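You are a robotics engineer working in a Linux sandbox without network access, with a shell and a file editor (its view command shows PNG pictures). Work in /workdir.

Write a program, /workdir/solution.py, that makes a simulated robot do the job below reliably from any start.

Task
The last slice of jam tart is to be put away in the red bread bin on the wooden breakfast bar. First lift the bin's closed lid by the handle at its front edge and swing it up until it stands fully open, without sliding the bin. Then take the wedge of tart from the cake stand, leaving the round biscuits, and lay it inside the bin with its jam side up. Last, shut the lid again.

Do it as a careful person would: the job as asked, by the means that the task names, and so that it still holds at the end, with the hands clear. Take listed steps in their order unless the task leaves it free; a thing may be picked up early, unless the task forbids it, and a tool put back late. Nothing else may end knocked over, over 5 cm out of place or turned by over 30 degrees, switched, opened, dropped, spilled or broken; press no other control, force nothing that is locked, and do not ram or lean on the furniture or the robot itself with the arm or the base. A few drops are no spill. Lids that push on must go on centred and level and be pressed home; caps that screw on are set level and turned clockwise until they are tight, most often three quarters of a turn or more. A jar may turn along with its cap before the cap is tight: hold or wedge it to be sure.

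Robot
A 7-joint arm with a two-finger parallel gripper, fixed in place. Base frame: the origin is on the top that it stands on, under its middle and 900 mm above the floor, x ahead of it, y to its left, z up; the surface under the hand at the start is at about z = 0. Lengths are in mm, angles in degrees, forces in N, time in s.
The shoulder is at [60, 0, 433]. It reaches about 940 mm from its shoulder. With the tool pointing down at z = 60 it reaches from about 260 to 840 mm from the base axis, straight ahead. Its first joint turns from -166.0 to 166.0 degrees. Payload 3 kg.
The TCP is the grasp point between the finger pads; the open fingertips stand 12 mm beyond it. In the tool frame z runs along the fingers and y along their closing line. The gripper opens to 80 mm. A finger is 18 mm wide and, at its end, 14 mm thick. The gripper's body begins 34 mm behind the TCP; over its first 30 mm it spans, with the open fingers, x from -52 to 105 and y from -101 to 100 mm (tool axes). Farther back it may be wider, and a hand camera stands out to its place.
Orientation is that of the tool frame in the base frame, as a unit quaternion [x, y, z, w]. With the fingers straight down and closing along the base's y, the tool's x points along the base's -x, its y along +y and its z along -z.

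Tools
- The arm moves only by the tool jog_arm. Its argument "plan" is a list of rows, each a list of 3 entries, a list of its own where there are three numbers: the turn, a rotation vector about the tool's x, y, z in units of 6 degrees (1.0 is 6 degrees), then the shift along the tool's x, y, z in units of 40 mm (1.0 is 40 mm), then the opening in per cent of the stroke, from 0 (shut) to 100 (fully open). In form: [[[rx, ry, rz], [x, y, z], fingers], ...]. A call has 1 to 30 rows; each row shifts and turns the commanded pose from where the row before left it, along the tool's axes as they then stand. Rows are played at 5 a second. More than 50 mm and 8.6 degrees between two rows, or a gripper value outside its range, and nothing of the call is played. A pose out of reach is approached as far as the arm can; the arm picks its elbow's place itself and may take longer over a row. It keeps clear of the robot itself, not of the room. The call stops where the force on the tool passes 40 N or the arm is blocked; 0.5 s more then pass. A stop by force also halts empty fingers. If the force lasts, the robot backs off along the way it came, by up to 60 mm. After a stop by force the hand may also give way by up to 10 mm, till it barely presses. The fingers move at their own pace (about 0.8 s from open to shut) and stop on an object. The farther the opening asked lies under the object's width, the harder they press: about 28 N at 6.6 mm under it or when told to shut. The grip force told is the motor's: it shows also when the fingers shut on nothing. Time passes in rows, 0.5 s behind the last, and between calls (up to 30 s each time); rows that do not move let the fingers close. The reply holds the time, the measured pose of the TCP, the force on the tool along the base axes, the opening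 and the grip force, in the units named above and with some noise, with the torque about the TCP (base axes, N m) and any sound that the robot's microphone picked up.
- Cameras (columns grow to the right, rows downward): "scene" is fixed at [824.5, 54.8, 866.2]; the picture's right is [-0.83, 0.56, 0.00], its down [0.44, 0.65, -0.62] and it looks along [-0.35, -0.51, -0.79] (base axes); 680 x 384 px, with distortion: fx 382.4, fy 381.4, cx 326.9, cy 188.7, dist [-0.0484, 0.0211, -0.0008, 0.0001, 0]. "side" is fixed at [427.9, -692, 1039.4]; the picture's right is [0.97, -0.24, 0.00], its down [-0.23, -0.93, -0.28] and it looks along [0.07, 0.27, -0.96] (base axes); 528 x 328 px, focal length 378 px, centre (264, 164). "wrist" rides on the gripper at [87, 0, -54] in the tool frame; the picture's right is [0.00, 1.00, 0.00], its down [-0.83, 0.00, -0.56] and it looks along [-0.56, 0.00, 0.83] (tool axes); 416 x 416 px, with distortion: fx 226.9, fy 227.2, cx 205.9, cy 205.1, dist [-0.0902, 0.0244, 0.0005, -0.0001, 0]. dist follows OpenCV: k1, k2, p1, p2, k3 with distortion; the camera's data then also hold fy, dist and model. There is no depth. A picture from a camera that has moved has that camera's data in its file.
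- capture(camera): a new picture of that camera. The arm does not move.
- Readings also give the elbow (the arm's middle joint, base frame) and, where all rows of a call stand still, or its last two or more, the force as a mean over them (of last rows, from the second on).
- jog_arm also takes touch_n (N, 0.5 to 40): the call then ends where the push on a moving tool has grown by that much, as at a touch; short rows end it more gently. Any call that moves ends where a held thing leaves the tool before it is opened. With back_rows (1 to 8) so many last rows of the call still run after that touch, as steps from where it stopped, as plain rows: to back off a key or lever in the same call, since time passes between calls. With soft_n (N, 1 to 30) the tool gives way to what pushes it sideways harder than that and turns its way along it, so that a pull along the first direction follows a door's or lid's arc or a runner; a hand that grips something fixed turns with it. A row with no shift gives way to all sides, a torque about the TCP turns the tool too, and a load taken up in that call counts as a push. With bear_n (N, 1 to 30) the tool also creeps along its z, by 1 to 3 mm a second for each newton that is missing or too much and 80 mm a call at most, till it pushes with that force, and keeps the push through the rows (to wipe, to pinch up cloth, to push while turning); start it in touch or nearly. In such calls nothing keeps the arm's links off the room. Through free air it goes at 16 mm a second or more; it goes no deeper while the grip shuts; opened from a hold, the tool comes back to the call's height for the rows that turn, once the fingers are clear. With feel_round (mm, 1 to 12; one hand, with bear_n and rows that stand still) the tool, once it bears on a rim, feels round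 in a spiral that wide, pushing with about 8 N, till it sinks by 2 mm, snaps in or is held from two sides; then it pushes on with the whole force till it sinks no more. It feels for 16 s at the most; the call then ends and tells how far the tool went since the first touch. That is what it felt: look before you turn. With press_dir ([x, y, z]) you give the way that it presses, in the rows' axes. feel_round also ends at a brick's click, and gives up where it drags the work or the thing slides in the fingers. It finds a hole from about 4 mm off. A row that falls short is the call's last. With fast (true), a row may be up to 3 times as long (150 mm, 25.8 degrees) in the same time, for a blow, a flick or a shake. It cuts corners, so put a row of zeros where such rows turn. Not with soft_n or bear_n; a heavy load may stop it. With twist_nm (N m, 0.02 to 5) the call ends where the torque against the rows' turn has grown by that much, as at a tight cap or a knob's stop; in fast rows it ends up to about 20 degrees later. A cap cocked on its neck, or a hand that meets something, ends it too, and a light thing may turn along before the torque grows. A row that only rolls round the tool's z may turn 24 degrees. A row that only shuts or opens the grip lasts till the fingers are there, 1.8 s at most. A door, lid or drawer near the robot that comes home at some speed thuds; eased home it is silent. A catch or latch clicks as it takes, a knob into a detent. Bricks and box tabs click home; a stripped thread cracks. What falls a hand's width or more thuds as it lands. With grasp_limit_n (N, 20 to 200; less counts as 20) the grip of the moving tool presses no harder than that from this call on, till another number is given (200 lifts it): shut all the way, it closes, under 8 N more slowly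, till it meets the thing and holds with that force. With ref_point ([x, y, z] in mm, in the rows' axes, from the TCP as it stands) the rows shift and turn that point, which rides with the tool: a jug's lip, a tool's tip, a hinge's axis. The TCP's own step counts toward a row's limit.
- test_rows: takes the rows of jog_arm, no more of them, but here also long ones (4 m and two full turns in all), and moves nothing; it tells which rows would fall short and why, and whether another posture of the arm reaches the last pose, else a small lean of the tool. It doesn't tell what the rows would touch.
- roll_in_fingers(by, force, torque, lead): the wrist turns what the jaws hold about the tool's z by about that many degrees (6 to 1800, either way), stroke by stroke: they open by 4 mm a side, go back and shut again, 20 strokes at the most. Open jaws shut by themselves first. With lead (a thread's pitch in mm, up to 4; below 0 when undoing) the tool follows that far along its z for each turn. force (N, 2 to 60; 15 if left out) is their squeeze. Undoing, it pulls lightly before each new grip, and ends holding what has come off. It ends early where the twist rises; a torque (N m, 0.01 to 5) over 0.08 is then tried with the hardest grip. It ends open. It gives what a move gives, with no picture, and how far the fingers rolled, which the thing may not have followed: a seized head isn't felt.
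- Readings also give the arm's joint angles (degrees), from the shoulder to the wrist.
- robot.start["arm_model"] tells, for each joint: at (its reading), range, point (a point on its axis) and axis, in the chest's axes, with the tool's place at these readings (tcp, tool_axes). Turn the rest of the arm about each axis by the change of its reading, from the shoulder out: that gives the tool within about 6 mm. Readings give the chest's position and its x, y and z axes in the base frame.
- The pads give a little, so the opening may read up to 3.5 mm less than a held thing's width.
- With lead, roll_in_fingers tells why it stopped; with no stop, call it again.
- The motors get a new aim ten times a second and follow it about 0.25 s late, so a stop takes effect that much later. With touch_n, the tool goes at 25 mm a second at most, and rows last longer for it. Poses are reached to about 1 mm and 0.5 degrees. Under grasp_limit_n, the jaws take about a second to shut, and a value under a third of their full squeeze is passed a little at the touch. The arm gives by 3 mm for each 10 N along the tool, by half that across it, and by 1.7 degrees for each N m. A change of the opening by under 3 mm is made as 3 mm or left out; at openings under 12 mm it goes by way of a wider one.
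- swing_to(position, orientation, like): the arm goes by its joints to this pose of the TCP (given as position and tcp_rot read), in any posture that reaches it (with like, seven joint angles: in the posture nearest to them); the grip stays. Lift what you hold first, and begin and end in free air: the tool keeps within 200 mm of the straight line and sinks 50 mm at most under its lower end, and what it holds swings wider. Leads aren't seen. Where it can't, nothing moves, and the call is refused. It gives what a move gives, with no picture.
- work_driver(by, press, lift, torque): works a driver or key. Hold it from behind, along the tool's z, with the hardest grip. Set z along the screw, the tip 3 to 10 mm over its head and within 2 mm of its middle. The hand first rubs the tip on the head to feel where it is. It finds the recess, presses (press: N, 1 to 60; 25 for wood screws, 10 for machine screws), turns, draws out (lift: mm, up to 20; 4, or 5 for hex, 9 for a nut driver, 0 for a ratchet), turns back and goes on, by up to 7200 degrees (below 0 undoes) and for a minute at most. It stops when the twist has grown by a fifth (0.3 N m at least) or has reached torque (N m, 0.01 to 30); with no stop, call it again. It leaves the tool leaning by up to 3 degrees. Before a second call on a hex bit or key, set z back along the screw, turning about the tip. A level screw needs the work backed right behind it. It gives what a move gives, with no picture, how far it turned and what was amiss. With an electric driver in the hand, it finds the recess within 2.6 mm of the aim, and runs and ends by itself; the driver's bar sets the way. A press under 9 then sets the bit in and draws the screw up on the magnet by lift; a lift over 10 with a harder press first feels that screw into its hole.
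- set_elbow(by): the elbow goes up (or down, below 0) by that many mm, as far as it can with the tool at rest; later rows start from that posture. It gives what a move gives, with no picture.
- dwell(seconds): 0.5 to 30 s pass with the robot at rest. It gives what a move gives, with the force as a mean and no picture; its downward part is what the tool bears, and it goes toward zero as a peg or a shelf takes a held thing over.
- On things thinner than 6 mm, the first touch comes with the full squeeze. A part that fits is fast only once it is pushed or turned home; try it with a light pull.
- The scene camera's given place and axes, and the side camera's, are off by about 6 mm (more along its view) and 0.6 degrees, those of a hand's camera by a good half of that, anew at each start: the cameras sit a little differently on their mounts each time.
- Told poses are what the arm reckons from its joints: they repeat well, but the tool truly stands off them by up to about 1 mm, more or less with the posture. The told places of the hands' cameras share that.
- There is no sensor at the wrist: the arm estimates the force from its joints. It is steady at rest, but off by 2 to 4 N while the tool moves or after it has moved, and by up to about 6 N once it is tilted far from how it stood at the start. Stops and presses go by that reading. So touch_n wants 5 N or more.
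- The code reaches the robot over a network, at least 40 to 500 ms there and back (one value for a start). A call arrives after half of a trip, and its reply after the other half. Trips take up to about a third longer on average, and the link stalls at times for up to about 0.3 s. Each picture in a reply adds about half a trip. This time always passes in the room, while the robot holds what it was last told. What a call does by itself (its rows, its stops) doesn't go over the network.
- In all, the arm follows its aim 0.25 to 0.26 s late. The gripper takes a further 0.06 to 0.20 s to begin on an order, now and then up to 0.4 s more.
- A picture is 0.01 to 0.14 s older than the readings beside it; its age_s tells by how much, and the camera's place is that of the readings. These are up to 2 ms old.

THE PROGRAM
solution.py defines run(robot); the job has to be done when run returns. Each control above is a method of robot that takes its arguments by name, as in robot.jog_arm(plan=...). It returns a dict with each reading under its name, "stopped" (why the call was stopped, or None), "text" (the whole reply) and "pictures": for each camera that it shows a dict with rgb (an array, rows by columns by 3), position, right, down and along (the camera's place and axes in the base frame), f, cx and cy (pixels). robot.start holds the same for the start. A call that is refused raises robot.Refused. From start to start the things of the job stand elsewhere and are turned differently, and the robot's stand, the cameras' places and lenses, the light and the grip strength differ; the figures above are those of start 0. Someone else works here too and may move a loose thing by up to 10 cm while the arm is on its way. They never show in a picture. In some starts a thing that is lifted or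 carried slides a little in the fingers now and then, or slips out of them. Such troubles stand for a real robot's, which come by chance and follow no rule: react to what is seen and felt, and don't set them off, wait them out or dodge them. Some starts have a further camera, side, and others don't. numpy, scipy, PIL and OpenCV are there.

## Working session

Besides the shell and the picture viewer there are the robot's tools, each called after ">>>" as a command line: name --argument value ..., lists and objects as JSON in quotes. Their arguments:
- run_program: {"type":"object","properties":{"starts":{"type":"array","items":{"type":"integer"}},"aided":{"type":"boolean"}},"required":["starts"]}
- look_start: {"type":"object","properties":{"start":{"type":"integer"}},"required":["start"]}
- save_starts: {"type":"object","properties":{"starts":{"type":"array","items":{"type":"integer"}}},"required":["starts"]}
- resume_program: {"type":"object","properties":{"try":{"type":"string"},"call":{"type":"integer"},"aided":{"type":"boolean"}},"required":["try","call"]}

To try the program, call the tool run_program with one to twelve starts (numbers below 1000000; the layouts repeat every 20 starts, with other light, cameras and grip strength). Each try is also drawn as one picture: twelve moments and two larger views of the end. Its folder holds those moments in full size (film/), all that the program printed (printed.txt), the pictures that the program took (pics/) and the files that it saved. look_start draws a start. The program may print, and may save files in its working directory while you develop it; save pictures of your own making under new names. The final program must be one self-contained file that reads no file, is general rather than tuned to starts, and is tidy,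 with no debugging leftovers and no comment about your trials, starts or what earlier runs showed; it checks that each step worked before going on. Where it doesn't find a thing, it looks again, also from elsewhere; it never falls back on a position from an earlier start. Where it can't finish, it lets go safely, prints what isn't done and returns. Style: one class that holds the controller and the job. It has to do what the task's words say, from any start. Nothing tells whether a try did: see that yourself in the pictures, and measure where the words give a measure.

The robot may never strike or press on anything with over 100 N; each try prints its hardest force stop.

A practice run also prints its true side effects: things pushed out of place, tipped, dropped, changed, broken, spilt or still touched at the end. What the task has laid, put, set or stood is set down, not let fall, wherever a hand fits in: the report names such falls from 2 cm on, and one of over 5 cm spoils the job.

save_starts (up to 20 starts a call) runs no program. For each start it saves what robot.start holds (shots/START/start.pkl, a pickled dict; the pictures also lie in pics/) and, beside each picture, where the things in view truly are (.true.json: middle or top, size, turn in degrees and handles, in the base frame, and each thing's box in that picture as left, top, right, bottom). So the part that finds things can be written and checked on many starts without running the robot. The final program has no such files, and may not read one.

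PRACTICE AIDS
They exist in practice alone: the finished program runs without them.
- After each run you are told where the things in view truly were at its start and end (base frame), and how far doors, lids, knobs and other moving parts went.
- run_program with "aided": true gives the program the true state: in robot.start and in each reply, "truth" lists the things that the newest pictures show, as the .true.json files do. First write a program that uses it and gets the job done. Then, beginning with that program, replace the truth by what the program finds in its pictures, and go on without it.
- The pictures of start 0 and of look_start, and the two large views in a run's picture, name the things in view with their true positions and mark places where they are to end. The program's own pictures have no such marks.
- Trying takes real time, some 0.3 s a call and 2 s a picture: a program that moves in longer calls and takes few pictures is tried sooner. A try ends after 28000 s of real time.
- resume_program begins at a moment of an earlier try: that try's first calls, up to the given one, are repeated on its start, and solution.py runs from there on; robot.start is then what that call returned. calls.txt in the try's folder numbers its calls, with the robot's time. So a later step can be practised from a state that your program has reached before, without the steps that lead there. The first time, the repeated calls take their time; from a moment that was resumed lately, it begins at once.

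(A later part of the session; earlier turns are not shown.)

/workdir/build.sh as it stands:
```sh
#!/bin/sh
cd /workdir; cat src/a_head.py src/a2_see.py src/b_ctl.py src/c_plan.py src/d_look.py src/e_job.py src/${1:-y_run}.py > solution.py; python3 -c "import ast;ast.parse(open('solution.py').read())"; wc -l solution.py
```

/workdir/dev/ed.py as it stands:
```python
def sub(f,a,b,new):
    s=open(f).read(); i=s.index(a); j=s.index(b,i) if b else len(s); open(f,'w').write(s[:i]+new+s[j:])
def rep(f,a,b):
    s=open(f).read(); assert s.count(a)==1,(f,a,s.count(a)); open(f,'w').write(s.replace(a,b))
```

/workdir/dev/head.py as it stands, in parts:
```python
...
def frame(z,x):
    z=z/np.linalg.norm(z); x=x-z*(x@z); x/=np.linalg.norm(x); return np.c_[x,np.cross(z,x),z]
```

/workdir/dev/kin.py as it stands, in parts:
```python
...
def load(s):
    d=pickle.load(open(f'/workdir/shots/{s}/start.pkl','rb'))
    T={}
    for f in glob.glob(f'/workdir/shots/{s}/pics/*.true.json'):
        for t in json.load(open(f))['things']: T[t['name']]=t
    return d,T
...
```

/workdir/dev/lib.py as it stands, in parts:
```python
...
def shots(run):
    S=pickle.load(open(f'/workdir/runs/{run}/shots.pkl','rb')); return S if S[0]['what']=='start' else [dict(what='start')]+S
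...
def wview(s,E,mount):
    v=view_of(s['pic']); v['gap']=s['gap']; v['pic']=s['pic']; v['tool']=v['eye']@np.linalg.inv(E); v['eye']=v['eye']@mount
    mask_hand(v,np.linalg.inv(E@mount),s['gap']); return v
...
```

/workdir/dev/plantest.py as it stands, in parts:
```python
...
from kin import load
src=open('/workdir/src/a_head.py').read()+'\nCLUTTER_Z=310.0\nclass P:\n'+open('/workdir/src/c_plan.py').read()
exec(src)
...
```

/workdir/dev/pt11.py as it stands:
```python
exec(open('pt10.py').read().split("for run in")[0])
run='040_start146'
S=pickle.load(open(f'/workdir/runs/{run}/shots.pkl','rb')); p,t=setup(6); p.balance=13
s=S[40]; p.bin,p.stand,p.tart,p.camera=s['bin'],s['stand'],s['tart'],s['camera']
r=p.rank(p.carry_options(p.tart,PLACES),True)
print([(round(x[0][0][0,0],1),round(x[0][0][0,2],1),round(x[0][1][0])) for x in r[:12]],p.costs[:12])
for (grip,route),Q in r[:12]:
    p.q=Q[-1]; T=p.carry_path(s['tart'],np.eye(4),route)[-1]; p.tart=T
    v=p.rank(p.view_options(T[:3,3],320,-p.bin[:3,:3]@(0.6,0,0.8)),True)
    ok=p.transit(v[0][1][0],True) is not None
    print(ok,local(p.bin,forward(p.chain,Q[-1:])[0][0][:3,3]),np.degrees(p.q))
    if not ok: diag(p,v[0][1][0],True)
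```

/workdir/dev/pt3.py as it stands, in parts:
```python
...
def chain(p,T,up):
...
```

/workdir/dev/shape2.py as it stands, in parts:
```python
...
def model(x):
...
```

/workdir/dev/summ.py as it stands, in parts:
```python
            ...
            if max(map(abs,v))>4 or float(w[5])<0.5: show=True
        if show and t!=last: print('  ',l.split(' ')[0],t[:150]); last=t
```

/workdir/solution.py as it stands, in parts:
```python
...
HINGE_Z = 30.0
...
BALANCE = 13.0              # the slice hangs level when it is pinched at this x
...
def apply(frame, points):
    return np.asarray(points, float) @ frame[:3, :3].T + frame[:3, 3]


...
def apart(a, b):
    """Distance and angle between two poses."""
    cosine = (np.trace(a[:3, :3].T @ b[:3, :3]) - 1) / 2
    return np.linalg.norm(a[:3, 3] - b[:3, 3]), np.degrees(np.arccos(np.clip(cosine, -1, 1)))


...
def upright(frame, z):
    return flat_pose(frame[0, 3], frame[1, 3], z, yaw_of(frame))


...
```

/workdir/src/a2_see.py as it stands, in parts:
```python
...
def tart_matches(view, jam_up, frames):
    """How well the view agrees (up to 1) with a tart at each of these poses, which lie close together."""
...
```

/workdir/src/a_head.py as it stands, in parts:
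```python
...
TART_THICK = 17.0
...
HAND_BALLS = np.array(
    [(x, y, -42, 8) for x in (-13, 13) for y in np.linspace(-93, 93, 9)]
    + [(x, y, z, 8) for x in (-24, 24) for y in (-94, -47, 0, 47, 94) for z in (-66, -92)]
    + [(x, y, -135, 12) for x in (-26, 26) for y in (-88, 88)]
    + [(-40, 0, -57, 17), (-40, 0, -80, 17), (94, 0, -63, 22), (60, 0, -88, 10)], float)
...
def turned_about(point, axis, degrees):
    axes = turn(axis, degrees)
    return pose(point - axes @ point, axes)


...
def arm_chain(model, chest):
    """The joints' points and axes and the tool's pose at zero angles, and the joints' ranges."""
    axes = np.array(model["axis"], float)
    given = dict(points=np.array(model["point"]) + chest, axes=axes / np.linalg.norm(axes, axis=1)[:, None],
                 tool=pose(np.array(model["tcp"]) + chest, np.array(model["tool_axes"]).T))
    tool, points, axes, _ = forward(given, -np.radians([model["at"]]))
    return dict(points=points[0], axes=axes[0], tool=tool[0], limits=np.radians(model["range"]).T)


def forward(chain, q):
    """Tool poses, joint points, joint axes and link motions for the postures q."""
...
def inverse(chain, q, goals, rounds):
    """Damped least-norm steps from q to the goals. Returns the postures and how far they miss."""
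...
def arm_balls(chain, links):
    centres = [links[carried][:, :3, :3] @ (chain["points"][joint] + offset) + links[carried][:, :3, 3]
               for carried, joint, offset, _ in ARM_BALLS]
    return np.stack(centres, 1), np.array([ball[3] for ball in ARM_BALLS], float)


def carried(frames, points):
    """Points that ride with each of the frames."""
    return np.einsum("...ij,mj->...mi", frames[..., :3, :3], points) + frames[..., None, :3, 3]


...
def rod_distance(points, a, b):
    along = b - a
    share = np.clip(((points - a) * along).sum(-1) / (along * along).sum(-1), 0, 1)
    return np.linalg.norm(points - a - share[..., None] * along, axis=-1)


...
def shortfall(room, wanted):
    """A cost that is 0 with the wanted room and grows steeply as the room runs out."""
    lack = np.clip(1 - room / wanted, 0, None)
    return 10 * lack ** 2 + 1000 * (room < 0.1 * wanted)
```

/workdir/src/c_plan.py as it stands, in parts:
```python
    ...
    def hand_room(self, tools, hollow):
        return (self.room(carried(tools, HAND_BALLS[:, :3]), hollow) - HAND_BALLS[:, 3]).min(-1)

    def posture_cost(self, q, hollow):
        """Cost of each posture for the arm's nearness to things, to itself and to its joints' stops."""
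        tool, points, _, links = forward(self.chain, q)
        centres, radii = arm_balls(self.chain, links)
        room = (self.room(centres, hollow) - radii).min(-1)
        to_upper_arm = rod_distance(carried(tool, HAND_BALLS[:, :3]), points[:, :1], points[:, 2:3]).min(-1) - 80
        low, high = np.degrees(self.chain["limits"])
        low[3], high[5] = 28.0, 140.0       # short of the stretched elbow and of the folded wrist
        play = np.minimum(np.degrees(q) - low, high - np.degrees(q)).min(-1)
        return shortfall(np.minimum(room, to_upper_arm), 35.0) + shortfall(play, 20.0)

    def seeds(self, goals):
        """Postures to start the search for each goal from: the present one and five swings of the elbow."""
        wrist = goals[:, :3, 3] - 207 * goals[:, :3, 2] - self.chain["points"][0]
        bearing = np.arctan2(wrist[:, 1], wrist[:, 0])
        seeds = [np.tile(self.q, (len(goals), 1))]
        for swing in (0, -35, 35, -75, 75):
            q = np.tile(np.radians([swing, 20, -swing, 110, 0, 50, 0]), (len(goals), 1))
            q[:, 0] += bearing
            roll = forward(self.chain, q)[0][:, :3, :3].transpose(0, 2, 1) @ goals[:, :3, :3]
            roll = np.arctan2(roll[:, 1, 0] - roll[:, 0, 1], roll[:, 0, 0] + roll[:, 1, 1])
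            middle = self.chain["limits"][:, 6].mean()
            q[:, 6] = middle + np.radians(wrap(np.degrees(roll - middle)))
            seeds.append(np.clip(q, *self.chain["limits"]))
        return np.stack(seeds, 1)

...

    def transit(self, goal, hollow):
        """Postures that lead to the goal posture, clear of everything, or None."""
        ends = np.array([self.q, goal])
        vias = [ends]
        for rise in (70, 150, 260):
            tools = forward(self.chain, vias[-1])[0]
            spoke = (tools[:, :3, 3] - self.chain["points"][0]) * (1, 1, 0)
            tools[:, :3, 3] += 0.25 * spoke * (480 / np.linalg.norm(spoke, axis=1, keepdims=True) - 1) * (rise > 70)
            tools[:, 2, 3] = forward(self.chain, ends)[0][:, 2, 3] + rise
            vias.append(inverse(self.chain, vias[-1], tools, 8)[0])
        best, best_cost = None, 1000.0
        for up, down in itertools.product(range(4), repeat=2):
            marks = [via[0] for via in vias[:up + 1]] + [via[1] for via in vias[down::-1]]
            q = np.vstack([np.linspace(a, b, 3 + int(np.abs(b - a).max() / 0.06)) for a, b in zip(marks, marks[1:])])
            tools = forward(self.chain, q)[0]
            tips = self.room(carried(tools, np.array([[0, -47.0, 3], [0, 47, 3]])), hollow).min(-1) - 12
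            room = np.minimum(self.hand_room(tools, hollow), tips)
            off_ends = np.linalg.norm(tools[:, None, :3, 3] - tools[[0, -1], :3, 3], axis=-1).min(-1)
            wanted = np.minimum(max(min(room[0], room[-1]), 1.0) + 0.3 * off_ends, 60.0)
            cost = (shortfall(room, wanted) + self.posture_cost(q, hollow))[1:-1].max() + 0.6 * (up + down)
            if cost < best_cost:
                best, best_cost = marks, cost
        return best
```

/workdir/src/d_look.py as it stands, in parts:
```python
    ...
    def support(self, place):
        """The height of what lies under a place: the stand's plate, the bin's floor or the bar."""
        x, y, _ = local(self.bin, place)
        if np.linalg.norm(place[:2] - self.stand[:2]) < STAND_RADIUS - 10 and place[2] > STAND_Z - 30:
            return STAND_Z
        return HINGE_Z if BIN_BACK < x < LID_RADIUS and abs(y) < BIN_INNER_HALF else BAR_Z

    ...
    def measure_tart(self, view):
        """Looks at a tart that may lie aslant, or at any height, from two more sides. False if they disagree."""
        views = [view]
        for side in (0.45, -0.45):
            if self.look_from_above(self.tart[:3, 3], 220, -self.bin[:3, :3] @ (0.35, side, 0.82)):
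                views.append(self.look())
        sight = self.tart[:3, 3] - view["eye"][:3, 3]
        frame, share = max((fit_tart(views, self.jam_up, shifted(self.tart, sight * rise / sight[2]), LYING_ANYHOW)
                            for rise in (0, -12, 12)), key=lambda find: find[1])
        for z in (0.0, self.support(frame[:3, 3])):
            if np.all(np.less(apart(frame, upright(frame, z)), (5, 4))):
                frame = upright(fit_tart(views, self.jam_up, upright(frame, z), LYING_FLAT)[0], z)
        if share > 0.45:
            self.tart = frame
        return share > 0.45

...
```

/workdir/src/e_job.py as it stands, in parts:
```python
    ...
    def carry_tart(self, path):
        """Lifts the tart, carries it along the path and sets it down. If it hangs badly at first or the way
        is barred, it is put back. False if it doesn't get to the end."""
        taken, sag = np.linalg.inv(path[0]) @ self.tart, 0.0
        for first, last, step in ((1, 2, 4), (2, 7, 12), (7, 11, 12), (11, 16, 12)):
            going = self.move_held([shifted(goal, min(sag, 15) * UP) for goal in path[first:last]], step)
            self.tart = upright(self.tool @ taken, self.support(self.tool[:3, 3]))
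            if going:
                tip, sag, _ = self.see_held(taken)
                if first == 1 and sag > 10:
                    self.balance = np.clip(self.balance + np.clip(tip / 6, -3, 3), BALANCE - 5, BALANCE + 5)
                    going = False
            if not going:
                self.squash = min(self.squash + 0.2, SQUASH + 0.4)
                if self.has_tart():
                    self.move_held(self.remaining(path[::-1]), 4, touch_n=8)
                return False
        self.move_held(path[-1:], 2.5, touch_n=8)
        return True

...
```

```bash
cd /workdir && cp -r src bak/src_040 && python3 - <<'E'
exec(open('dev/ed.py').read())
sub('src/c_plan.py','    def posture_cost(','    def seeds(','''    def arm_room(self, q, hollow):
        """For each posture, how far the arm stays from things, and the hand from the upper arm."""
        tool, points, _, links = forward(self.chain, q)
        centres, radii = arm_balls(self.chain, links)
        to_upper_arm = rod_distance(carried(tool, HAND_BALLS[:, :3]), points[:, :1], points[:, 2:3]).min(-1) - 80
        return np.minimum((self.room(centres, hollow) - radii).min(-1), to_upper_arm)

    def posture_cost(self, q, hollow):
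        """Cost of each posture for the arm's nearness to things, to itself and to its joints' stops."""
        low, high = self.chain["limits"]
        play = np.degrees(np.minimum(q - low, high - q).min(-1))
        return shortfall(self.arm_room(q, hollow), 35.0) + shortfall(play, 20.0)

''')
sub('src/c_plan.py','    def transit(',None,'''    def transit(self, goal, hollow):
        """Postures that lead to the goal posture, clear of everything, or None."""
        ends = np.array([self.q, goal])
        vias, easy = [ends], dict(self.chain, limits=self.chain["limits"] + np.radians([[6], [-6]]))
        for rise in (70, 150, 260):
            tools = forward(self.chain, vias[-1])[0]
            spoke = (tools[:, :3, 3] - self.chain["points"][0]) * (1, 1, 0)
            tools[:, :3, 3] += 0.25 * spoke * (480 / np.linalg.norm(spoke, axis=1, keepdims=True) - 1) * (rise > 70)
            tools[:, 2, 3] = forward(self.chain, ends)[0][:, 2, 3] + rise
            vias.append(inverse(easy, vias[-1], tools, 12)[0])
        best, best_cost = None, 1000.0
        for up, down in itertools.product(range(4), repeat=2):
            marks = [via[0] for via in vias[:up + 1]] + [via[1] for via in vias[down::-1]]
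            q = np.vstack([np.linspace(a, b, 3 + int(np.abs(b - a).max() / 0.06)) for a, b in zip(marks, marks[1:])])
            tools = forward(self.chain, q)[0]
            tips = self.room(carried(tools, np.array([[0, -47.0, 3], [0, 47, 3]])), hollow).min(-1) - 12
            off_ends = np.linalg.norm(tools[:, None, :3, 3] - tools[[0, -1], :3, 3], axis=-1).min(-1)
            cost = 0.6 * (up + down)
            for room, plenty in ((np.minimum(self.hand_room(tools, hollow), tips), 60), (self.arm_room(q, hollow), 35)):
                wanted = np.minimum(max(min(room[0], room[-1]), 1.0) + 0.3 * off_ends, plenty)
                cost += shortfall(room, wanted)[off_ends > 15].max(initial=0)
            if cost < best_cost:
                best, best_cost = marks, cost
        return best
''')
rep('src/a_head.py','''    return dict(points=points[0], axes=axes[0], tool=tool[0], limits=np.radians(model["range"]).T)''','''    limits = np.array(model["range"], float).T
    limits[0, 3], limits[1, 5] = 28.0, 140.0        # short of the stretched elbow and of the folded wrist
    return dict(points=points[0], axes=axes[0], tool=tool[0], limits=np.radians(limits))''')
E
cd dev; python3 pt11.py | cut -c1-100 | tail -12; sed -i "s/\[x for x in r if '151'.*\]\[:3\]:/r[:3]:/" pt10.py; python3 pt10.py; python3 -c "
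import pickle;print(pickle.load(open('/workdir/shots/0/start.pkl','rb'))['arm_model']['range'])"
```

```text
True [147.  -0.  86.] [-67.  27.  18. 150. 140.   3. -16.]
True [147.  -0.  86.] [-67.  27.  18. 150. 140.   3. -16.]
True [147.  -0.  86.] [-67.  27.  18. 150. 140.   3. -16.]
True [147.  -0.  86.] [-67.  27.  18. 150. 140.   3. -16.]
True [147.  -0.  86.] [-67.  27.  18. 150. 140.   3. -16.]
True [147.  -0.  86.] [-67.  27.  18. 150. 140.   3. -16.]
True [147.  -0.  86.] [ -67.   27.   18.  150.  140.    3. -196.]
True [147.  -0.  86.] [ -67.   27.   18.  150.  140.    3. -196.]
True [147.  -0.  86.] [ -67.   27.   18.  150.  140.    3. -196.]
True [147.  -0.  86.] [ -67.   27.   18.  150.  140.    3. -196.]
True [147.   3.  87.] [-29.  26. -27. 157.  91.  43.   1.]
True [147.  -0.  86.] [-67.  27.  18. 150. 140.   3. -16.]
040_start146 -0.8480480961564261 -0.5299192642332049 [ 15.  85. 245.  56.   0.] True [149.   3.  87.]
040_start146 -0.8480480961564261 -0.5299192642332049 [ 15.  85. 290.  56.   0.] True [149.   3.  87.]
040_start146 -0.8480480961564261 -0.5299192642332049 [ 15.  85. 245.  56.   0.] True [149.   3.  87.]
040_start151 -0.9781476007338056 -0.20791169081775931 [-122.  143.  285.  120.    1.] True [247.  57.  97.]
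040_start151 -1.0 0.0 [-122.  143.  245.   56.    0.] True [217.  57.  84.]
040_start151 -0.9781476007338056 -0.20791169081775931 [-122.  143.  285.  120.    1.] True [247.  57.  97.]
[[-164.0, 164.0], [-99.0, 99.0], [-164.0, 164.0], [6.0, 174.0], [-164.0, 164.0], [-33.0, 179.0], [-209.0, 119.0]]
```

```bash
cd /workdir && python3 - <<'E'
exec(open('dev/ed.py').read())
rep('src/c_plan.py','''            cost = 0.6 * (up + down)
''','''            under_way, cost = np.abs(q - ends[:, None]).max(-1).min(0) > 0.05, 0.6 * (up + down)
''')
rep('src/c_plan.py','[off_ends > 15]','[under_way]')
E
cat > dev/ev16.py <<'E'
# see_held on all stored shots by see_held
from lib import *
import os
rows=[]
for d in sorted(glob.glob('/workdir/runs/0[234]*')):
    run=d.split('/')[-1]
    if run[:3] not in sys.argv[1].split(',') or not os.path.exists(d+'/shots.pkl'): continue
    S=pickle.load(open(d+'/shots.pkl','rb')); taken=None
    for i,s in enumerate(S):
        if s['by']!='see_held': continue
        t=s['truth'].get('jam tart slice')
        v=wview(s,s['camera'],s['mount'])
        if s['gap']>47.9 and s['squeeze']<0.4: taken=np.linalg.inv(s['tool'])@s['tart']; continue
        if taken is None or s['gap']>45: continue
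        level,tips=v['tool']@taken,np.arange(-48,33,4)
        fr=[level@turned_about((13,0,TART_THICK/2),(0,1,0),tip) for tip in tips]
        m=tart_matches(v,s['jam_up'],fr)
        rows.append((run,i,s['jam_up'],t['tilt'],m))
pickle.dump(rows,open('/tmp/held.pkl','wb'))
for run,i,up,tilt,m in rows:
    b=np.argmax(m-0.001*abs(tips))
    if abs(tips[b])>4 or min(tilt,180-tilt)>4: print(run,i,up,tilt,tips[b],(m[::2]*100).round().astype(int))
print(len(rows))
E
cd dev; time python3 ev16.py 029,039,040
```

```text
039_start127 12 True 1 -8 [  8   8  16  26  33  38  34  27   7 -14  -4]
039_start130 15 True 8 -8 [ -4  -2   9  31  55  73  44   6   1   2 -12]
039_start130 16 True 12 -12 [-1  9 31 56 77 71 35 10  8 16  5]
039_start130 17 True 12 -12 [-3  7 30 55 76 72 41 24 21 14 -4]
039_start130 18 True 12 -12 [ 2 11 33 55 76 72 40 24 22 11 -6]
039_start131 13 True 5 -4 [-3 -1  8 25 41 68 63 24 10 10 -3]
039_start131 14 True 5 -4 [-18 -13   3  26  50  79  67  34  22  21  -5]
039_start131 15 True 6 -4 [-17 -15   0  21  45  80  70  38  20  24   1]
040_start144 19 True 5 -4 [-48 -33 -11  31  55  72  80  59  39  24  11]
040_start144 20 True 5 -4 [-51 -39 -16  26  55  73  80  60  41  26  13]
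040_start144 21 True 5 -4 [-54 -40 -18  24  55  75  80  58  37  22   9]
040_start144 22 True 5 -4 [-37 -32 -17  20  52  74  83  60  38  23   9]
040_start146 20 False 180 28 [-3 -6 -2  7 17 26 38 51 57 61 61]
040_start151 19 False 179 -44 [38 38 32 33 24 23 24 17 21 25 24]
040_start151 30 False 179 8 [  8  11  14  17  26  33  42  49  42  15 -38]
040_start151 51 False 179 12 [12 21 30 43 58 74 81 83 85 83 76]
040_start151 52 False 180 12 [19 21 23 31 44 60 67 71 72 71 65]
040_start151 64 False 178 -16 [ 8 20 27 32 34 25 18 13  8  5  1]
040_start151 65 False 178 -16 [18 25 30 33 35 23 14  8  3 -2 -7]
98
real	0m12.492s
user	0m11.255s
sys	0m0.686s
```

```bash
cd /workdir && python3 - <<'E'
exec(open('dev/ed.py').read())
rep('src/e_job.py','''            if going:
                tip, sag''','''            if going and self.jam_up:       # plain pastry doesn't stand out enough from the wood to be judged
                tip, sag''')
rep('src/d_look.py','''        for z in (0.0, self.support(frame[:3, 3])):
            if np.all(np.less(apart(frame, upright(frame, z)), (5, 4))):''','''        for z in (0.0, self.support(apply(frame, (BALANCE, 0, 0)) + 5 * self.bin[:3, 0])):
            if np.all(np.less(apart(frame, upright(frame, z)), (10, 12) if z == HINGE_Z else (5, 4))):''')
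E
grep -h "^SQUASH" runs/*/solution.py | sort | uniq -c; for d in runs/01[5-9]_* runs/02[0-8]_*; do [ -f $d/log.txt ] && echo "$d $(grep -h '^SQUASH' $d/solution.py | cut -c1-14) $(grep -h pinch $d/log.txt | head -1 | cut -c1-200)"; done | head -40
```

```text
     42 SQUASH = 2.0                # how far under its width the fingers shut on it
     26 SQUASH = 2.8                # how far under its width the fingers shut on it
runs/016_start12  
runs/016_start16  
runs/016_start18  
runs/016_start2  
runs/016_start6  
runs/016_start8  
runs/018_start12 SQUASH = 2.8   62 pinch True W 41.3 asked 38.5 hand [-0.8  0.1 14. ] [38.5] 38.6/1.2 38.3/1.6 38.3/1.3 38.3/0.5 38.3/1.1 38.3/0.9
runs/018_start8 SQUASH = 2.8   72 pinch True W 41.7 asked 38.9 hand [-0.4 -0.2 15.3] [38.9] 39.2/3.1 38.5/1.6 38.5/1.0 38.5/2.0 38.5/1.0 38.5/2.1
runs/019_start0 SQUASH = 2.8   63 pinch True W 41.9 asked 39.1 hand [ 0.3  0.1 14.9] [39.1] 39.6/1.9 39.2/1.0 39.2/1.4 39.2/1.7 39.2/1.3 39.2/1.7
runs/019_start1 SQUASH = 2.8   68 pinch True W 41.4 asked 38.6 hand [-1.7 -1.1 14.9] [38.6] 38.5/2.3 38.3/0.5 38.3/1.4 38.3/1.3 38.3/0.5 38.3/0.5
runs/019_start10 SQUASH = 2.8   74 pinch True W 41.2 asked 38.4 hand [-2.2  0.2 14.5] [38.4] 38.8/2.1 38.6/0.1 38.6/0.7 38.6/1.0 38.6/0.6 38.6/1.1
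runs/019_start2 SQUASH = 2.8   69 pinch True W 41.7 asked 37.9 hand [-5.3  0.  16.7] [38.9] 39.3/0.7 38.9/0.4 38.9/0.5 38.9/1.1 38.9/0.4 38.9/0.3 [42.2] 41.8/0.0 [37.9] 38.6/1.4 38.2/0.2 38.2/1.1 38.2/1.0 38.2/0.9 38.2/0.9
runs/019_start3 SQUASH = 2.8   85 pinch True W 41.8 asked 38.0 hand [-0.1  0.2 15.9] [39.0] 39.1/0.2 39.2/0.6 39.1/0.7 39.1/0.3 39.1/0.5 39.1/0.7 [42.3] 42.1/0.0 [38.0] 38.4/1.4 38.4/0.9 38.4/1.0 38.4/0.6 38.4/0.7 38.4/0.9
runs/019_start4 SQUASH = 2.8   69 pinch True W 41.8 asked 39.0 hand [ 1.  -0.2 14.9] [39.0] 39.3/1.7 38.9/0.6 38.9/0.5 38.9/1.0 38.9/1.2 38.9/1.3
runs/019_start5 SQUASH = 2.8   84 pinch True W 41.5 asked 37.7 hand [-0.8  1.2 15.1] [38.7] 32.2/12.3 38.7/0.5 38.7/0.7 38.7/0.4 38.7/0.0 38.7/1.1 [42.0] 41.7/0.1 [37.7] 38.0/1.3 38.0/0.9 38.0/1.2 38.0/1.3 38.0/1.1 38.0/1.0
runs/019_start7 SQUASH = 2.8   71 pinch True W 41.9 asked 38.1 hand [-2.1  0.4 14. ] [39.1] 39.0/0.8 39.0/0.8 39.0/1.1 39.0/0.5 39.0/0.1 39.0/0.7 [42.4] 42.0/0.0 [38.1] 38.1/0.9 38.1/0.6 38.1/0.9 38.1/0.2 38.1/0.9 38.1/1.0
runs/019_start9 SQUASH = 2.8   64 pinch True W 42.0 asked 39.2 hand [ 2.9 -0.6 15.8] [39.2] 39.6/1.7 39.4/1.2 39.4/0.2 39.4/1.6 39.4/0.9 39.4/0.4
runs/020_start11 SQUASH = 2.8   100 pinch True W 40.1 asked 40.1 hand [ 4.5 -0.5 15.7] [40.1] 41.1/2.1 40.7/1.6 40.7/1.4 40.7/1.2 40.7/1.5 40.7/1.4 40.7/1.0
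runs/020_start18 SQUASH = 2.8   74 pinch True W 39.3 asked 39.3 hand [ 2.7  0.2 14.1] [39.3] 40.1/1.5 39.5/1.6 39.5/1.3 39.5/0.6 39.5/1.1 39.5/1.3 39.5/1.2
runs/020_start2 SQUASH = 2.8   64 pinch True W 40.0 asked 40.0 hand [ 1.4  0.2 17.2] [40.0] 41.0/1.0 40.6/1.2 40.6/1.1 40.6/1.3 40.6/1.4 40.6/1.4 40.6/1.2
runs/020_start3 SQUASH = 2.8   77 pinch True W 39.7 asked 38.7 hand [ 5.4  0.5 16. ] [39.7] 38.8/17.9 39.8/3.3 40.2/0.8 39.9/0.1 40.0/0.8 40.0/0.4 40.0/0.5 [43.0] 43.0/0.1 [38.7] 37.5/1.6 37.4/1.3 37.4/1.5 37.4/1.7 37.4/1.2 37.4/1.
runs/020_start6 SQUASH = 2.8   68 pinch True W 40.4 asked 40.4 hand [ 2.8 -0.5 14.3] [40.4] 40.0/1.5 39.8/1.6 39.8/0.7 39.8/1.3 39.8/1.4 39.8/1.3 39.8/0.5
runs/020_start7 SQUASH = 2.8   75 pinch True W 39.7 asked 39.7 hand [ 5.2  0.6 15.3] [39.7] 39.0/8.4 40.2/1.5 39.9/1.4 39.9/0.7 39.9/1.1 39.9/1.0 39.9/0.8
runs/021_start26 SQUASH = 2.8   
runs/021_start6 SQUASH = 2.8   
runs/022_start2 SQUASH = 2.8   
runs/023_start18 SQUASH = 2.8   
runs/024_start7 SQUASH = 2.8   
runs/025_start7 SQUASH = 2.8   
runs/026_start7 SQUASH = 2.8   
runs/027_start26 SQUASH = 2.8   
runs/027_start46 SQUASH = 2.8   
runs/028_start7 SQUASH = 2.0   114 pinch True W 40.7 asked 38.7 hand [ 4.4 -0.5 14.6] [40.7] 39.3/2.2 39.0/2.0 39.0/1.3 39.0/1.4 39.0/1.3
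```

```bash
cd /workdir && ./build.sh z_dev && python3 - <<'E'
s=open('dev/summ.py').read()
s=s.replace("if show and t!=last: print('  ',l.split(' ')[0],t[:150]); last=t","if t.startswith('swing True') or t.startswith('swing False') or 'heard' in t: show=False\n        if t.startswith('   text'): t='heard'\n        if show and t!=last: print('  ',l.split(' ')[0],t[:150]); last=t")
open('dev/summ.py','w').write(s)
E
```

```text
1521 solution.py
```

>>> run_program --starts '[132,133,134,135,136,137,138,139,140,141,143,145]' --aided true

```text
start 132: the program ran to its end; ended at 147 s after 102 calls; force stops 0; side effects: none; picture: runs/041_start132/film.png
truly, at the start (base frame, mm): bread bin lid middle [722.0, -427.0, 136.0], turned to -0.0 degrees (shut 0.0, open 78.0); jam tart slice middle [366.0, -719.0, 109.0], turned -126.0 degrees; bread bin middle [767.0, -476.0, 113.0], turned -138.0 degrees
truly, at the end (base frame, mm): bread bin lid middle [722.0, -427.0, 136.0], turned to -0.0 degrees (shut 0.0, open 78.0); jam tart slice middle [724.0, -434.0, 39.0], turned -15.0 degrees; bread bin middle [767.0, -476.0, 113.0], turned -138.0 degrees
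truly, parts that move: bread bin lid turns from 0 (shut) to 78 (open) degrees: -0 at the start, -0 to 78 on the way, -0 at the end; calculator key 7 slides from 0 (shut) to 3 (open) mm: -0 at the start, -0 to -0 on the way, -0 at the end; calculator key 8 slides from 0 (shut) to 3 (open) mm: -0 at the start, -0 to -0 on the way, -0 at the end; calculator key 4 slides from 0 (shut) to 3 (open) mm: -0 at the start, -0 to -0 on the way, -0 at the end; calculator key 9 slides from 0 (shut) to 3 (open) mm: -0 at the start, -0 to -0 on the way, -0 at the end; calculator key 5 slides from 0 (shut) to 3 (open) mm: -0 at the start, -0 to -0 on the way, -0 at the end; calculator key 1 slides from 0 (shut) to 3 (open) mm: -0 at the start, -0 to -0 on the way, -0 at the end; calculator key 6 slides from 0 (shut) to 3 (open) mm: -0 at the start, -0 to -0 on the way, -0 at the end
Done: the tart lies in the bin and the lid is shut.

start 133: the program ran to its end; ended at 143 s after 87 calls; force stops 0; side effects: none; picture: runs/041_start133/film.png
truly, at the start (base frame, mm): bread bin lid middle [278.0, -295.0, 136.0], turned to -0.0 degrees (shut 0.0, open 78.0); jam tart slice middle [226.0, -711.0, 109.0], turned -78.0 degrees; bread bin middle [345.0, -301.0, 113.0], turned -95.0 degrees
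truly, at the end (base frame, mm): bread bin lid middle [278.0, -294.0, 136.0], turned to -0.0 degrees (shut 0.0, open 78.0); jam tart slice middle [285.0, -297.0, 39.0], turned 27.0 degrees; bread bin middle [344.0, -300.0, 113.0], turned -95.0 degrees
truly, parts that move: bread bin lid turns from 0 (shut) to 78 (open) degrees: -0 at the start, -0 to 78 on the way, -0 at the end; calculator key 7 slides from 0 (shut) to 3 (open) mm: -0 at the start, -0 to -0 on the way, -0 at the end; calculator key 8 slides from 0 (shut) to 3 (open) mm: -0 at the start, -0 to -0 on the way, -0 at the end; calculator key 4 slides from 0 (shut) to 3 (open) mm: -0 at the start, -0 to -0 on the way, -0 at the end; calculator key 9 slides from 0 (shut) to 3 (open) mm: -0 at the start, -0 to -0 on the way, -0 at the end; calculator key 5 slides from 0 (shut) to 3 (open) mm: -0 at the start, -0 to -0 on the way, -0 at the end; calculator divide key slides from 0 (shut) to 3 (open) mm: -0 at the start, -0 to -0 on the way, -0 at the end; calculator key 6 slides from 0 (shut) to 3 (open) mm: -0 at the start, -0 to -0 on the way, -0 at the end
Done: the tart lies in the bin and the lid is shut.

start 134: the program ran to its end; ended at 171 s after 121 calls; force stops 0; side effects: none; picture: runs/041_start134/film.png
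truly, at the start (base frame, mm): bread bin lid middle [481.0, 529.0, 136.0], turned to -0.0 degrees (shut 0.0, open 78.0); jam tart slice middle [768.0, 245.0, 109.0], turned -30.0 degrees; bread bin middle [531.0, 572.0, 113.0], turned -49.0 degrees; nutcracker lever middle [-148.0, 372.0, 180.0], turned to 0.1 degrees (shut 0.0, open 55.0); walnut middle [112.0, 228.0, 21.0], turned 53.0 degrees; walnut middle [68.0, 216.0, 21.0], turned 178.0 degrees; walnut middle [90.0, 196.0, 21.0], turned -39.0 degrees
truly, at the end (base frame, mm): bread bin lid middle [481.0, 529.0, 136.0], turned to -0.0 degrees (shut 0.0, open 78.0); jam tart slice middle [502.0, 546.0, 39.0], turned 43.0 degrees; bread bin middle [531.0, 572.0, 113.0], turned -49.0 degrees
truly, parts that move: bread bin lid turns from 0 (shut) to 78 (open) degrees: -0 at the start, -0 to 78 on the way, -0 at the end; nutcracker lever turns from 0 (shut) to 55 (open) degrees: 0.1 at the start, 0.1 to 0.1 on the way, 0.1 at the end; calculator key 7 slides from 0 (shut) to 3 (open) mm: -0 at the start, -0 to -0 on the way, -0 at the end; calculator key 8 slides from 0 (shut) to 3 (open) mm: -0 at the start, -0 to -0 on the way, -0 at the end; calculator key 4 slides from 0 (shut) to 3 (open) mm: -0 at the start, -0 to -0 on the way, -0 at the end; calculator key 9 slides from 0 (shut) to 3 (open) mm: -0 at the start, -0 to -0 on the way, -0 at the end; calculator key 5 slides from 0 (shut) to 3 (open) mm: -0 at the start, -0 to -0 on the way, -0 at the end; calculator key 1 slides from 0 (shut) to 3 (open) mm: -0 at the start, -0 to -0 on the way, -0 at the end
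Done: the tart lies in the bin and the lid is shut.

start 135: the program ran to its end; ended at 152 s after 91 calls; force stops 0; side effects: tart slice tipped; tart slice was dropped, not set down; jam tart slice was let fall 5 cm into its place; picture: runs/041_start135/film.png
truly, at the start (base frame, mm): bread bin lid middle [385.0, 621.0, 136.0], turned to -0.0 degrees (shut 0.0, open 78.0); jam tart slice middle [681.0, 292.0, 109.0], turned -36.0 degrees; bread bin middle [433.0, 667.0, 113.0], turned -46.0 degrees; nutcracker lever middle [-111.0, 396.0, 180.0], turned to 0.1 degrees (shut 0.0, open 55.0)
truly, at the end (base frame, mm): bread bin lid middle [523.0, 753.0, 160.0], turned to 78.0 degrees (shut 0.0, open 78.0); jam tart slice middle [423.0, 228.0, 51.0], turned -83.0 degrees; bread bin top [439.0, 673.0, 30.0], turned -46.0 degrees; bread bin middle [433.0, 667.0, 113.0], turned -46.0 degrees; nutcracker lever middle [-111.0, 396.0, 180.0], turned to 0.1 degrees (shut 0.0, open 55.0); lever nutcracker middle [-91.0, 364.0, 39.0], turned 32.0 degrees; walnut middle [133.0, 226.0, 21.0], turned 47.0 degrees
truly, parts that move: bread bin lid turns from 0 (shut) to 78 (open) degrees: -0 at the start, -0 to 78 on the way, 78 at the end; nutcracker lever turns from 0 (shut) to 55 (open) degrees: 0.1 at the start, 0.1 to 0.1 on the way, 0.1 at the end; calculator key 7 slides from 0 (shut) to 3 (open) mm: -0 at the start, -0 to -0 on the way, -0 at the end; calculator key 4 slides from 0 (shut) to 3 (open) mm: -0 at the start, -0 to -0 on the way, -0 at the end; calculator key 8 slides from 0 (shut) to 3 (open) mm: -0 at the start, -0 to -0 on the way, -0 at the end; calculator key 1 slides from 0 (shut) to 3 (open) mm: -0 at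 the start, -0 to -0 on the way, -0 at the end; calculator key 5 slides from 0 (shut) to 3 (open) mm: -0 at the start, -0 to -0 on the way, -0 at the end; calculator divide key slides from 0 (shut) to 3 (open) mm: -0 at the start, -0 to -0 on the way, -0 at the end
Not done: lay the tart in the bin, shut the lid (the tart is nowhere to be seen).

start 136: the program ran to its end; ended at 137 s after 92 calls; force stops 0; side effects: none; picture: runs/041_start136/film.png
truly, at the start (base frame, mm): bread bin lid middle [313.0, -350.0, 136.0], turned to -0.0 degrees (shut 0.0, open 78.0); jam tart slice middle [250.0, -760.0, 109.0], turned -80.0 degrees; bread bin middle [379.0, -355.0, 113.0], turned -94.0 degrees; dipped biscuit middle [305.0, -682.0, 106.0], turned -112.0 degrees; dipped biscuit middle [329.0, -704.0, 117.0], turned -111.0 degrees; chocolate chip biscuit middle [315.0, -742.0, 106.0], turned -112.0 degrees; calculator key 8 middle [-69.0, -488.0, 16.0], slid to -0.0 (shut 0.0, open 3.0); calculator key 9 middle [-66.0, -512.0, 16.0], slid to -0.0 (shut 0.0, open 3.0); calculator key 7 middle [-71.0, -464.0, 16.0], slid to -0.0 (shut 0.0, open 3.0); calculator divide key middle [-64.0, -536.0, 16.0], slid to -0.0 (shut 0.0, open 3.0); cake stand middle [295.0, -743.0, 63.0], turned -92.0 degrees
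truly, at the end (base frame, mm): bread bin lid middle [313.0, -350.0, 136.0], turned to -0.0 degrees (shut 0.0, open 78.0); jam tart slice middle [338.0, -354.0, 39.0], turned -2.0 degrees; bread bin middle [379.0, -355.0, 113.0], turned -94.0 degrees
truly, parts that move: bread bin lid turns from 0 (shut) to 78 (open) degrees: -0 at the start, -0 to 78 on the way, -0 at the end; calculator key 8 slides from 0 (shut) to 3 (open) mm: -0 at the start, -0 to -0 on the way, -0 at the end; calculator key 9 slides from 0 (shut) to 3 (open) mm: -0 at the start, -0 to -0 on the way, -0 at the end; calculator key 7 slides from 0 (shut) to 3 (open) mm: -0 at the start, -0 to -0 on the way, -0 at the end; calculator divide key slides from 0 (shut) to 3 (open) mm: -0 at the start, -0 to -0 on the way, -0 at the end; calculator key 4 slides from 0 (shut) to 3 (open) mm: -0 at the start, -0 to -0 on the way, -0 at the end; calculator key 5 slides from 0 (shut) to 3 (open) mm: -0 at the start, -0 to -0 on the way, -0 at the end; calculator key 6 slides from 0 (shut) to 3 (open) mm: -0 at the start, -0 to -0 on the way, -0 at the end
Done: the tart lies in the bin and the lid is shut.

start 137: the program ran to its end; ended at 228 s after 167 calls; force stops 0; side effects: none; picture: runs/041_start137/film.png
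truly, at the start (base frame, mm): bread bin lid middle [424.0, 647.0, 136.0], turned to -0.0 degrees (shut 0.0, open 78.0); jam tart slice middle [754.0, 325.0, 109.0], turned -29.0 degrees; bread bin middle [468.0, 697.0, 113.0], turned -41.0 degrees; walnut middle [92.0, 250.0, 21.0], turned 54.0 degrees; nutcracker lever middle [-170.0, 390.0, 180.0], turned to 0.1 degrees (shut 0.0, open 55.0)
truly, at the end (base frame, mm): bread bin lid middle [424.0, 647.0, 136.0], turned to -0.0 degrees (shut 0.0, open 78.0); jam tart slice middle [443.0, 663.0, 39.0], turned 51.0 degrees; bread bin middle [468.0, 697.0, 113.0], turned -41.0 degrees
truly, parts that move: bread bin lid turns from 0 (shut) to 78 (open) degrees: -0 at the start, -0 to 78 on the way, -0 at the end; nutcracker lever turns from 0 (shut) to 55 (open) degrees: 0.1 at the start, 0.1 to 0.1 on the way, 0.1 at the end; calculator key 7 slides from 0 (shut) to 3 (open) mm: -0 at the start, -0 to -0 on the way, -0 at the end; calculator key 8 slides from 0 (shut) to 3 (open) mm: -0 at the start, -0 to -0 on the way, -0 at the end; calculator key 4 slides from 0 (shut) to 3 (open) mm: -0 at the start, -0 to -0 on the way, -0 at the end; calculator key 9 slides from 0 (shut) to 3 (open) mm: -0 at the start, -0 to -0 on the way, -0 at the end; calculator key 5 slides from 0 (shut) to 3 (open) mm: -0 at the start, -0 to -0 on the way, -0 at the end; calculator key 1 slides from 0 (shut) to 3 (open) mm: -0 at the start, -0 to -0 on the way, -0 at the end
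Done: the tart lies in the bin and the lid is shut.

start 138: the program ran to its end; ended at 148 s after 94 calls; force stops 0; side effects: none; picture: runs/041_start138/film.png
truly, at the start (base frame, mm): bread bin lid middle [241.0, -231.0, 136.0], turned to -0.0 degrees (shut 0.0, open 78.0); jam tart slice middle [180.0, -712.0, 109.0], turned -82.0 degrees; bread bin top [316.0, -232.0, 30.0], turned -90.0 degrees; bread bin middle [307.0, -232.0, 113.0], turned -90.0 degrees; dipped biscuit middle [238.0, -637.0, 106.0], turned -114.0 degrees; dipped biscuit middle [260.0, -659.0, 117.0], turned -113.0 degrees
truly, at the end (base frame, mm): bread bin lid middle [241.0, -231.0, 136.0], turned to -0.0 degrees (shut 0.0, open 78.0); jam tart slice middle [269.0, -234.0, 39.0], turned 3.0 degrees; bread bin top [316.0, -232.0, 30.0], turned -90.0 degrees; bread bin middle [307.0, -232.0, 113.0], turned -90.0 degrees
truly, parts that move: bread bin lid turns from 0 (shut) to 78 (open) degrees: -0 at the start, -0 to 78 on the way, -0 at the end; calculator divide key slides from 0 (shut) to 3 (open) mm: -0 at the start, -0 to -0 on the way, -0 at the end; calculator key 9 slides from 0 (shut) to 3 (open) mm: -0 at the start, -0 to -0 on the way, -0 at the end; calculator times key slides from 0 (shut) to 3 (open) mm: -0 at the start, -0 to -0 on the way, -0 at the end
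Done: the tart lies in the bin and the lid is shut.

start 139: the program ran to its end; ended at 228 s after 174 calls; force stops 0; side effects: none; picture: runs/041_start139/film.png
truly, at the start (base frame, mm): bread bin lid middle [277.0, -325.0, 136.0], turned to -0.0 degrees (shut 0.0, open 78.0); jam tart slice middle [259.0, -713.0, 109.0], turned -74.0 degrees; bread bin middle [343.0, -320.0, 113.0], turned -86.0 degrees
truly, at the end (base frame, mm): bread bin lid middle [277.0, -325.0, 136.0], turned to -0.0 degrees (shut 0.0, open 78.0); jam tart slice middle [282.0, -328.0, 39.0], turned 36.0 degrees; bread bin middle [343.0, -320.0, 113.0], turned -86.0 degrees
truly, parts that move: bread bin lid turns from 0 (shut) to 78 (open) degrees: -0 at the start, -0 to 78 on the way, -0 at the end; calculator key 7 slides from 0 (shut) to 3 (open) mm: -0 at the start, -0 to -0 on the way, -0 at the end; calculator key 8 slides from 0 (shut) to 3 (open) mm: -0 at the start, -0 to -0 on the way, -0 at the end; calculator key 4 slides from 0 (shut) to 3 (open) mm: -0 at the start, -0 to -0 on the way, -0 at the end; calculator key 9 slides from 0 (shut) to 3 (open) mm: -0 at the start, -0 to -0 on the way, -0 at the end; calculator key 5 slides from 0 (shut) to 3 (open) mm: -0 at the start, -0 to -0 on the way, -0 at the end; calculator key 1 slides from 0 (shut) to 3 (open) mm: -0 at the start, -0 to -0 on the way, -0 at the end; calculator divide key slides from 0 (shut) to 3 (open) mm: -0 at the start, -0 to -0 on the way, -0 at the end
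Done: the tart lies in the bin and the lid is shut.

start 140: the program ran to its end; ended at 202 s after 128 calls; force stops 0; side effects: tart slice broken; picture: runs/041_start140/film.png
truly, at the start (base frame, mm): bread bin lid middle [674.0, -382.0, 136.0], turned to -0.0 degrees (shut 0.0, open 78.0); jam tart slice middle [382.0, -660.0, 109.0], turned -117.0 degrees; bread bin middle [730.0, -417.0, 113.0], turned -122.0 degrees; nutcracker lever middle [466.0, 265.0, 180.0], turned to 0.1 degrees (shut 0.0, open 55.0)
truly, at the end (base frame, mm): bread bin lid middle [673.0, -382.0, 136.0], turned to -0.0 degrees (shut 0.0, open 78.0); jam tart slice middle [695.0, -396.0, 39.0], turned -31.0 degrees; bread bin middle [730.0, -417.0, 113.0], turned -122.0 degrees
truly, parts that move: bread bin lid turns from 0 (shut) to 78 (open) degrees: -0 at the start, -0 to 78 on the way, -0 at the end; nutcracker lever turns from 0 (shut) to 55 (open) degrees: 0.1 at the start, 0.1 to 0.1 on the way, 0.1 at the end; calculator key 7 slides from 0 (shut) to 3 (open) mm: -0 at the start, -0 to -0 on the way, -0 at the end; calculator key 8 slides from 0 (shut) to 3 (open) mm: -0 at the start, -0 to -0 on the way, -0 at the end; calculator key 9 slides from 0 (shut) to 3 (open) mm: -0 at the start, -0 to -0 on the way, -0 at the end; calculator key 4 slides from 0 (shut) to 3 (open) mm: -0 at the start, -0 to -0 on the way, -0 at the end; calculator divide key slides from 0 (shut) to 3 (open) mm: -0 at the start, -0 to -0 on the way, -0 at the end; calculator key 5 slides from 0 (shut) to 3 (open) mm: -0 at the start, -0 to -0 on the way, -0 at the end
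Done: the tart lies in the bin and the lid is shut.

start 141: the program ran to its end; ended at 218 s after 157 calls; force stops 0; side effects: none; picture: runs/041_start141/film.png
truly, at the start (base frame, mm): bread bin lid middle [499.0, 530.0, 136.0], turned to -0.0 degrees (shut 0.0, open 78.0); jam tart slice middle [854.0, 146.0, 109.0], turned -35.0 degrees; bread bin middle [546.0, 576.0, 113.0], turned -46.0 degrees; grater presser middle [456.0, -155.0, 196.0], turned to -0.0 degrees (shut 0.0, open 120.0); grater crank middle [449.0, -139.0, 121.0], turned to -0.0 degrees (shut 0.0, open 360.0); rotary cheese grater middle [430.0, -118.0, 99.0], turned -47.0 degrees; calculator plus key middle [436.0, 18.0, 16.0], slid to -0.0 (shut 0.0, open 3.0); calculator equals key middle [417.0, 33.0, 16.0], slid to -0.0 (shut 0.0, open 3.0); calculator key 0 middle [399.0, 48.0, 16.0], slid to -0.0 (shut 0.0, open 3.0); calculator minus key middle [451.0, 37.0, 16.0], slid to -0.0 (shut 0.0, open 3.0); calculator key 3 middle [433.0, 52.0, 16.0], slid to -0.0 (shut 0.0, open 3.0); calculator clear key middle [380.0, 64.0, 16.0], slid to -0.0 (shut 0.0, open 3.0); calculator key 2 middle [414.0, 67.0, 16.0], slid to -0.0 (shut 0.0, open 3.0); calculator times key middle [467.0, 56.0, 16.0], slid to -0.0 (shut 0.0, open 3.0); calculator key 1 middle [396.0, 83.0, 16.0], slid to -0.0 (shut 0.0, open 3.0); calculator key 6 middle [448.0, 71.0, 16.0], slid to -0.0 (shut 0.0, open 3.0)
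truly, at the end (base frame, mm): bread bin lid middle [499.0, 530.0, 136.0], turned to -0.0 degrees (shut 0.0, open 78.0); jam tart slice middle [519.0, 545.0, 39.0], turned 47.0 degrees; bread bin middle [546.0, 576.0, 113.0], turned -46.0 degrees
truly, parts that move: bread bin lid turns from 0 (shut) to 78 (open) degrees: -0 at the start, -0 to 78 on the way, -0 at the end; grater presser turns from 0 (shut) to 120 (open) degrees: -0 at the start, -0 to -0 on the way, -0 at the end; grater crank turns from 0 (shut) to 360 (open) degrees: -0 at the start, -0 to -0 on the way, -0 at the end; calculator plus key slides from 0 (shut) to 3 (open) mm: -0 at the start, -0 to -0 on the way, -0 at the end; calculator equals key slides from 0 (shut) to 3 (open) mm: -0 at the start, -0 to -0 on the way, -0 at the end; calculator key 0 slides from 0 (shut) to 3 (open) mm: -0 at the start, -0 to -0 on the way, -0 at the end; calculator minus key slides from 0 (shut) to 3 (open) mm: -0 at the start, -0 to -0 on the way, -0 at the end; calculator key 3 slides from 0 (shut) to 3 (open) mm: -0 at the start, -0 to -0 on the way, -0 at the end
Done: the tart lies in the bin and the lid is shut.

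start 143: the program ran to its end; ended at 136 s after 84 calls; force stops 0; side effects: none; picture: runs/041_start143/film.png
truly, at the start (base frame, mm): bread bin lid middle [371.0, 611.0, 136.0], turned to -0.0 degrees (shut 0.0, open 78.0); jam tart slice middle [706.0, 292.0, 109.0], turned -34.0 degrees; bread bin middle [409.0, 665.0, 113.0], turned -35.0 degrees; calculator key 8 middle [389.0, 148.0, 16.0], slid to -0.0 (shut 0.0, open 3.0); calculator key 7 middle [370.0, 162.0, 16.0], slid to -0.0 (shut 0.0, open 3.0); calculator key 9 middle [408.0, 133.0, 16.0], slid to -0.0 (shut 0.0, open 3.0); calculator divide key middle [427.0, 118.0, 16.0], slid to -0.0 (shut 0.0, open 3.0); calculator key 5 middle [374.0, 128.0, 16.0], slid to -0.0 (shut 0.0, open 3.0); calculator key 4 middle [355.0, 143.0, 16.0], slid to -0.0 (shut 0.0, open 3.0); calculator key 6 middle [393.0, 114.0, 16.0], slid to -0.0 (shut 0.0, open 3.0); calculator times key middle [412.0, 99.0, 16.0], slid to -0.0 (shut 0.0, open 3.0); grater presser middle [408.0, -112.0, 196.0], turned to -0.0 degrees (shut 0.0, open 120.0); calculator middle [390.0, 129.0, 7.0], turned -38.0 degrees; calculator key 2 middle [359.0, 109.0, 16.0], slid to -0.0 (shut 0.0, open 3.0); calculator key 1 middle [340.0, 124.0, 16.0], slid to -0.0 (shut 0.0, open 3.0); calculator key 3 middle [378.0, 94.0, 16.0], slid to -0.0 (shut 0.0, open 3.0)
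truly, at the end (base frame, mm): bread bin lid middle [371.0, 611.0, 136.0], turned to -0.0 degrees (shut 0.0, open 78.0); jam tart slice middle [386.0, 630.0, 39.0], turned -124.0 degrees; bread bin middle [409.0, 665.0, 113.0], turned -35.0 degrees
truly, parts that move: bread bin lid turns from 0 (shut) to 78 (open) degrees: -0 at the start, -0 to 78 on the way, -0 at the end; calculator key 8 slides from 0 (shut) to 3 (open) mm: -0 at the start, -0 to -0 on the way, -0 at the end; calculator key 7 slides from 0 (shut) to 3 (open) mm: -0 at the start, -0 to -0 on the way, -0 at the end; calculator key 9 slides from 0 (shut) to 3 (open) mm: -0 at the start, -0 to -0 on the way, -0 at the end; calculator divide key slides from 0 (shut) to 3 (open) mm: -0 at the start, -0 to -0 on the way, -0 at the end; calculator key 5 slides from 0 (shut) to 3 (open) mm: -0 at the start, -0 to -0 on the way, -0 at the end; calculator key 4 slides from 0 (shut) to 3 (open) mm: -0 at the start, -0 to -0 on the way, -0 at the end; calculator key 6 slides from 0 (shut) to 3 (open) mm: -0 at the start, -0 to -0 on the way, -0 at the end
Done: the tart lies in the bin and the lid is shut.

start 145: the program ran to its end; ended at 154 s after 87 calls; force stops 0; side effects: none; picture: runs/041_start145/film.png
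truly, at the start (base frame, mm): bread bin lid middle [348.0, 655.0, 136.0], turned to -0.0 degrees (shut 0.0, open 78.0); jam tart slice middle [710.0, 272.0, 109.0], turned -35.0 degrees; bread bin middle [396.0, 700.0, 113.0], turned -47.0 degrees; nutcracker lever middle [-61.0, 347.0, 180.0], turned to 0.1 degrees (shut 0.0, open 55.0)
truly, at the end (base frame, mm): bread bin lid middle [348.0, 655.0, 136.0], turned to -0.0 degrees (shut 0.0, open 78.0); jam tart slice middle [366.0, 674.0, 39.0], turned -134.0 degrees; bread bin middle [396.0, 700.0, 113.0], turned -47.0 degrees
truly, parts that move: bread bin lid turns from 0 (shut) to 78 (open) degrees: -0 at the start, -0 to 78 on the way, -0 at the end; nutcracker lever turns from 0 (shut) to 55 (open) degrees: 0.1 at the start, 0.1 to 0.1 on the way, 0.1 at the end; calculator divide key slides from 0 (shut) to 3 (open) mm: -0 at the start, -0 to -0 on the way, -0 at the end; calculator key 9 slides from 0 (shut) to 3 (open) mm: -0 at the start, -0 to -0 on the way, -0 at the end; calculator key 8 slides from 0 (shut) to 3 (open) mm: -0 at the start, -0 to -0 on the way, -0 at the end; calculator key 7 slides from 0 (shut) to 3 (open) mm: -0 at the start, -0 to -0 on the way, -0 at the end; calculator times key slides from 0 (shut) to 3 (open) mm: -0 at the start, -0 to -0 on the way, -0 at the end; calculator key 6 slides from 0 (shut) to 3 (open) mm: -0 at the start, -0 to -0 on the way, -0 at the end
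Done: the tart lies in the bin and the lid is shut.
```

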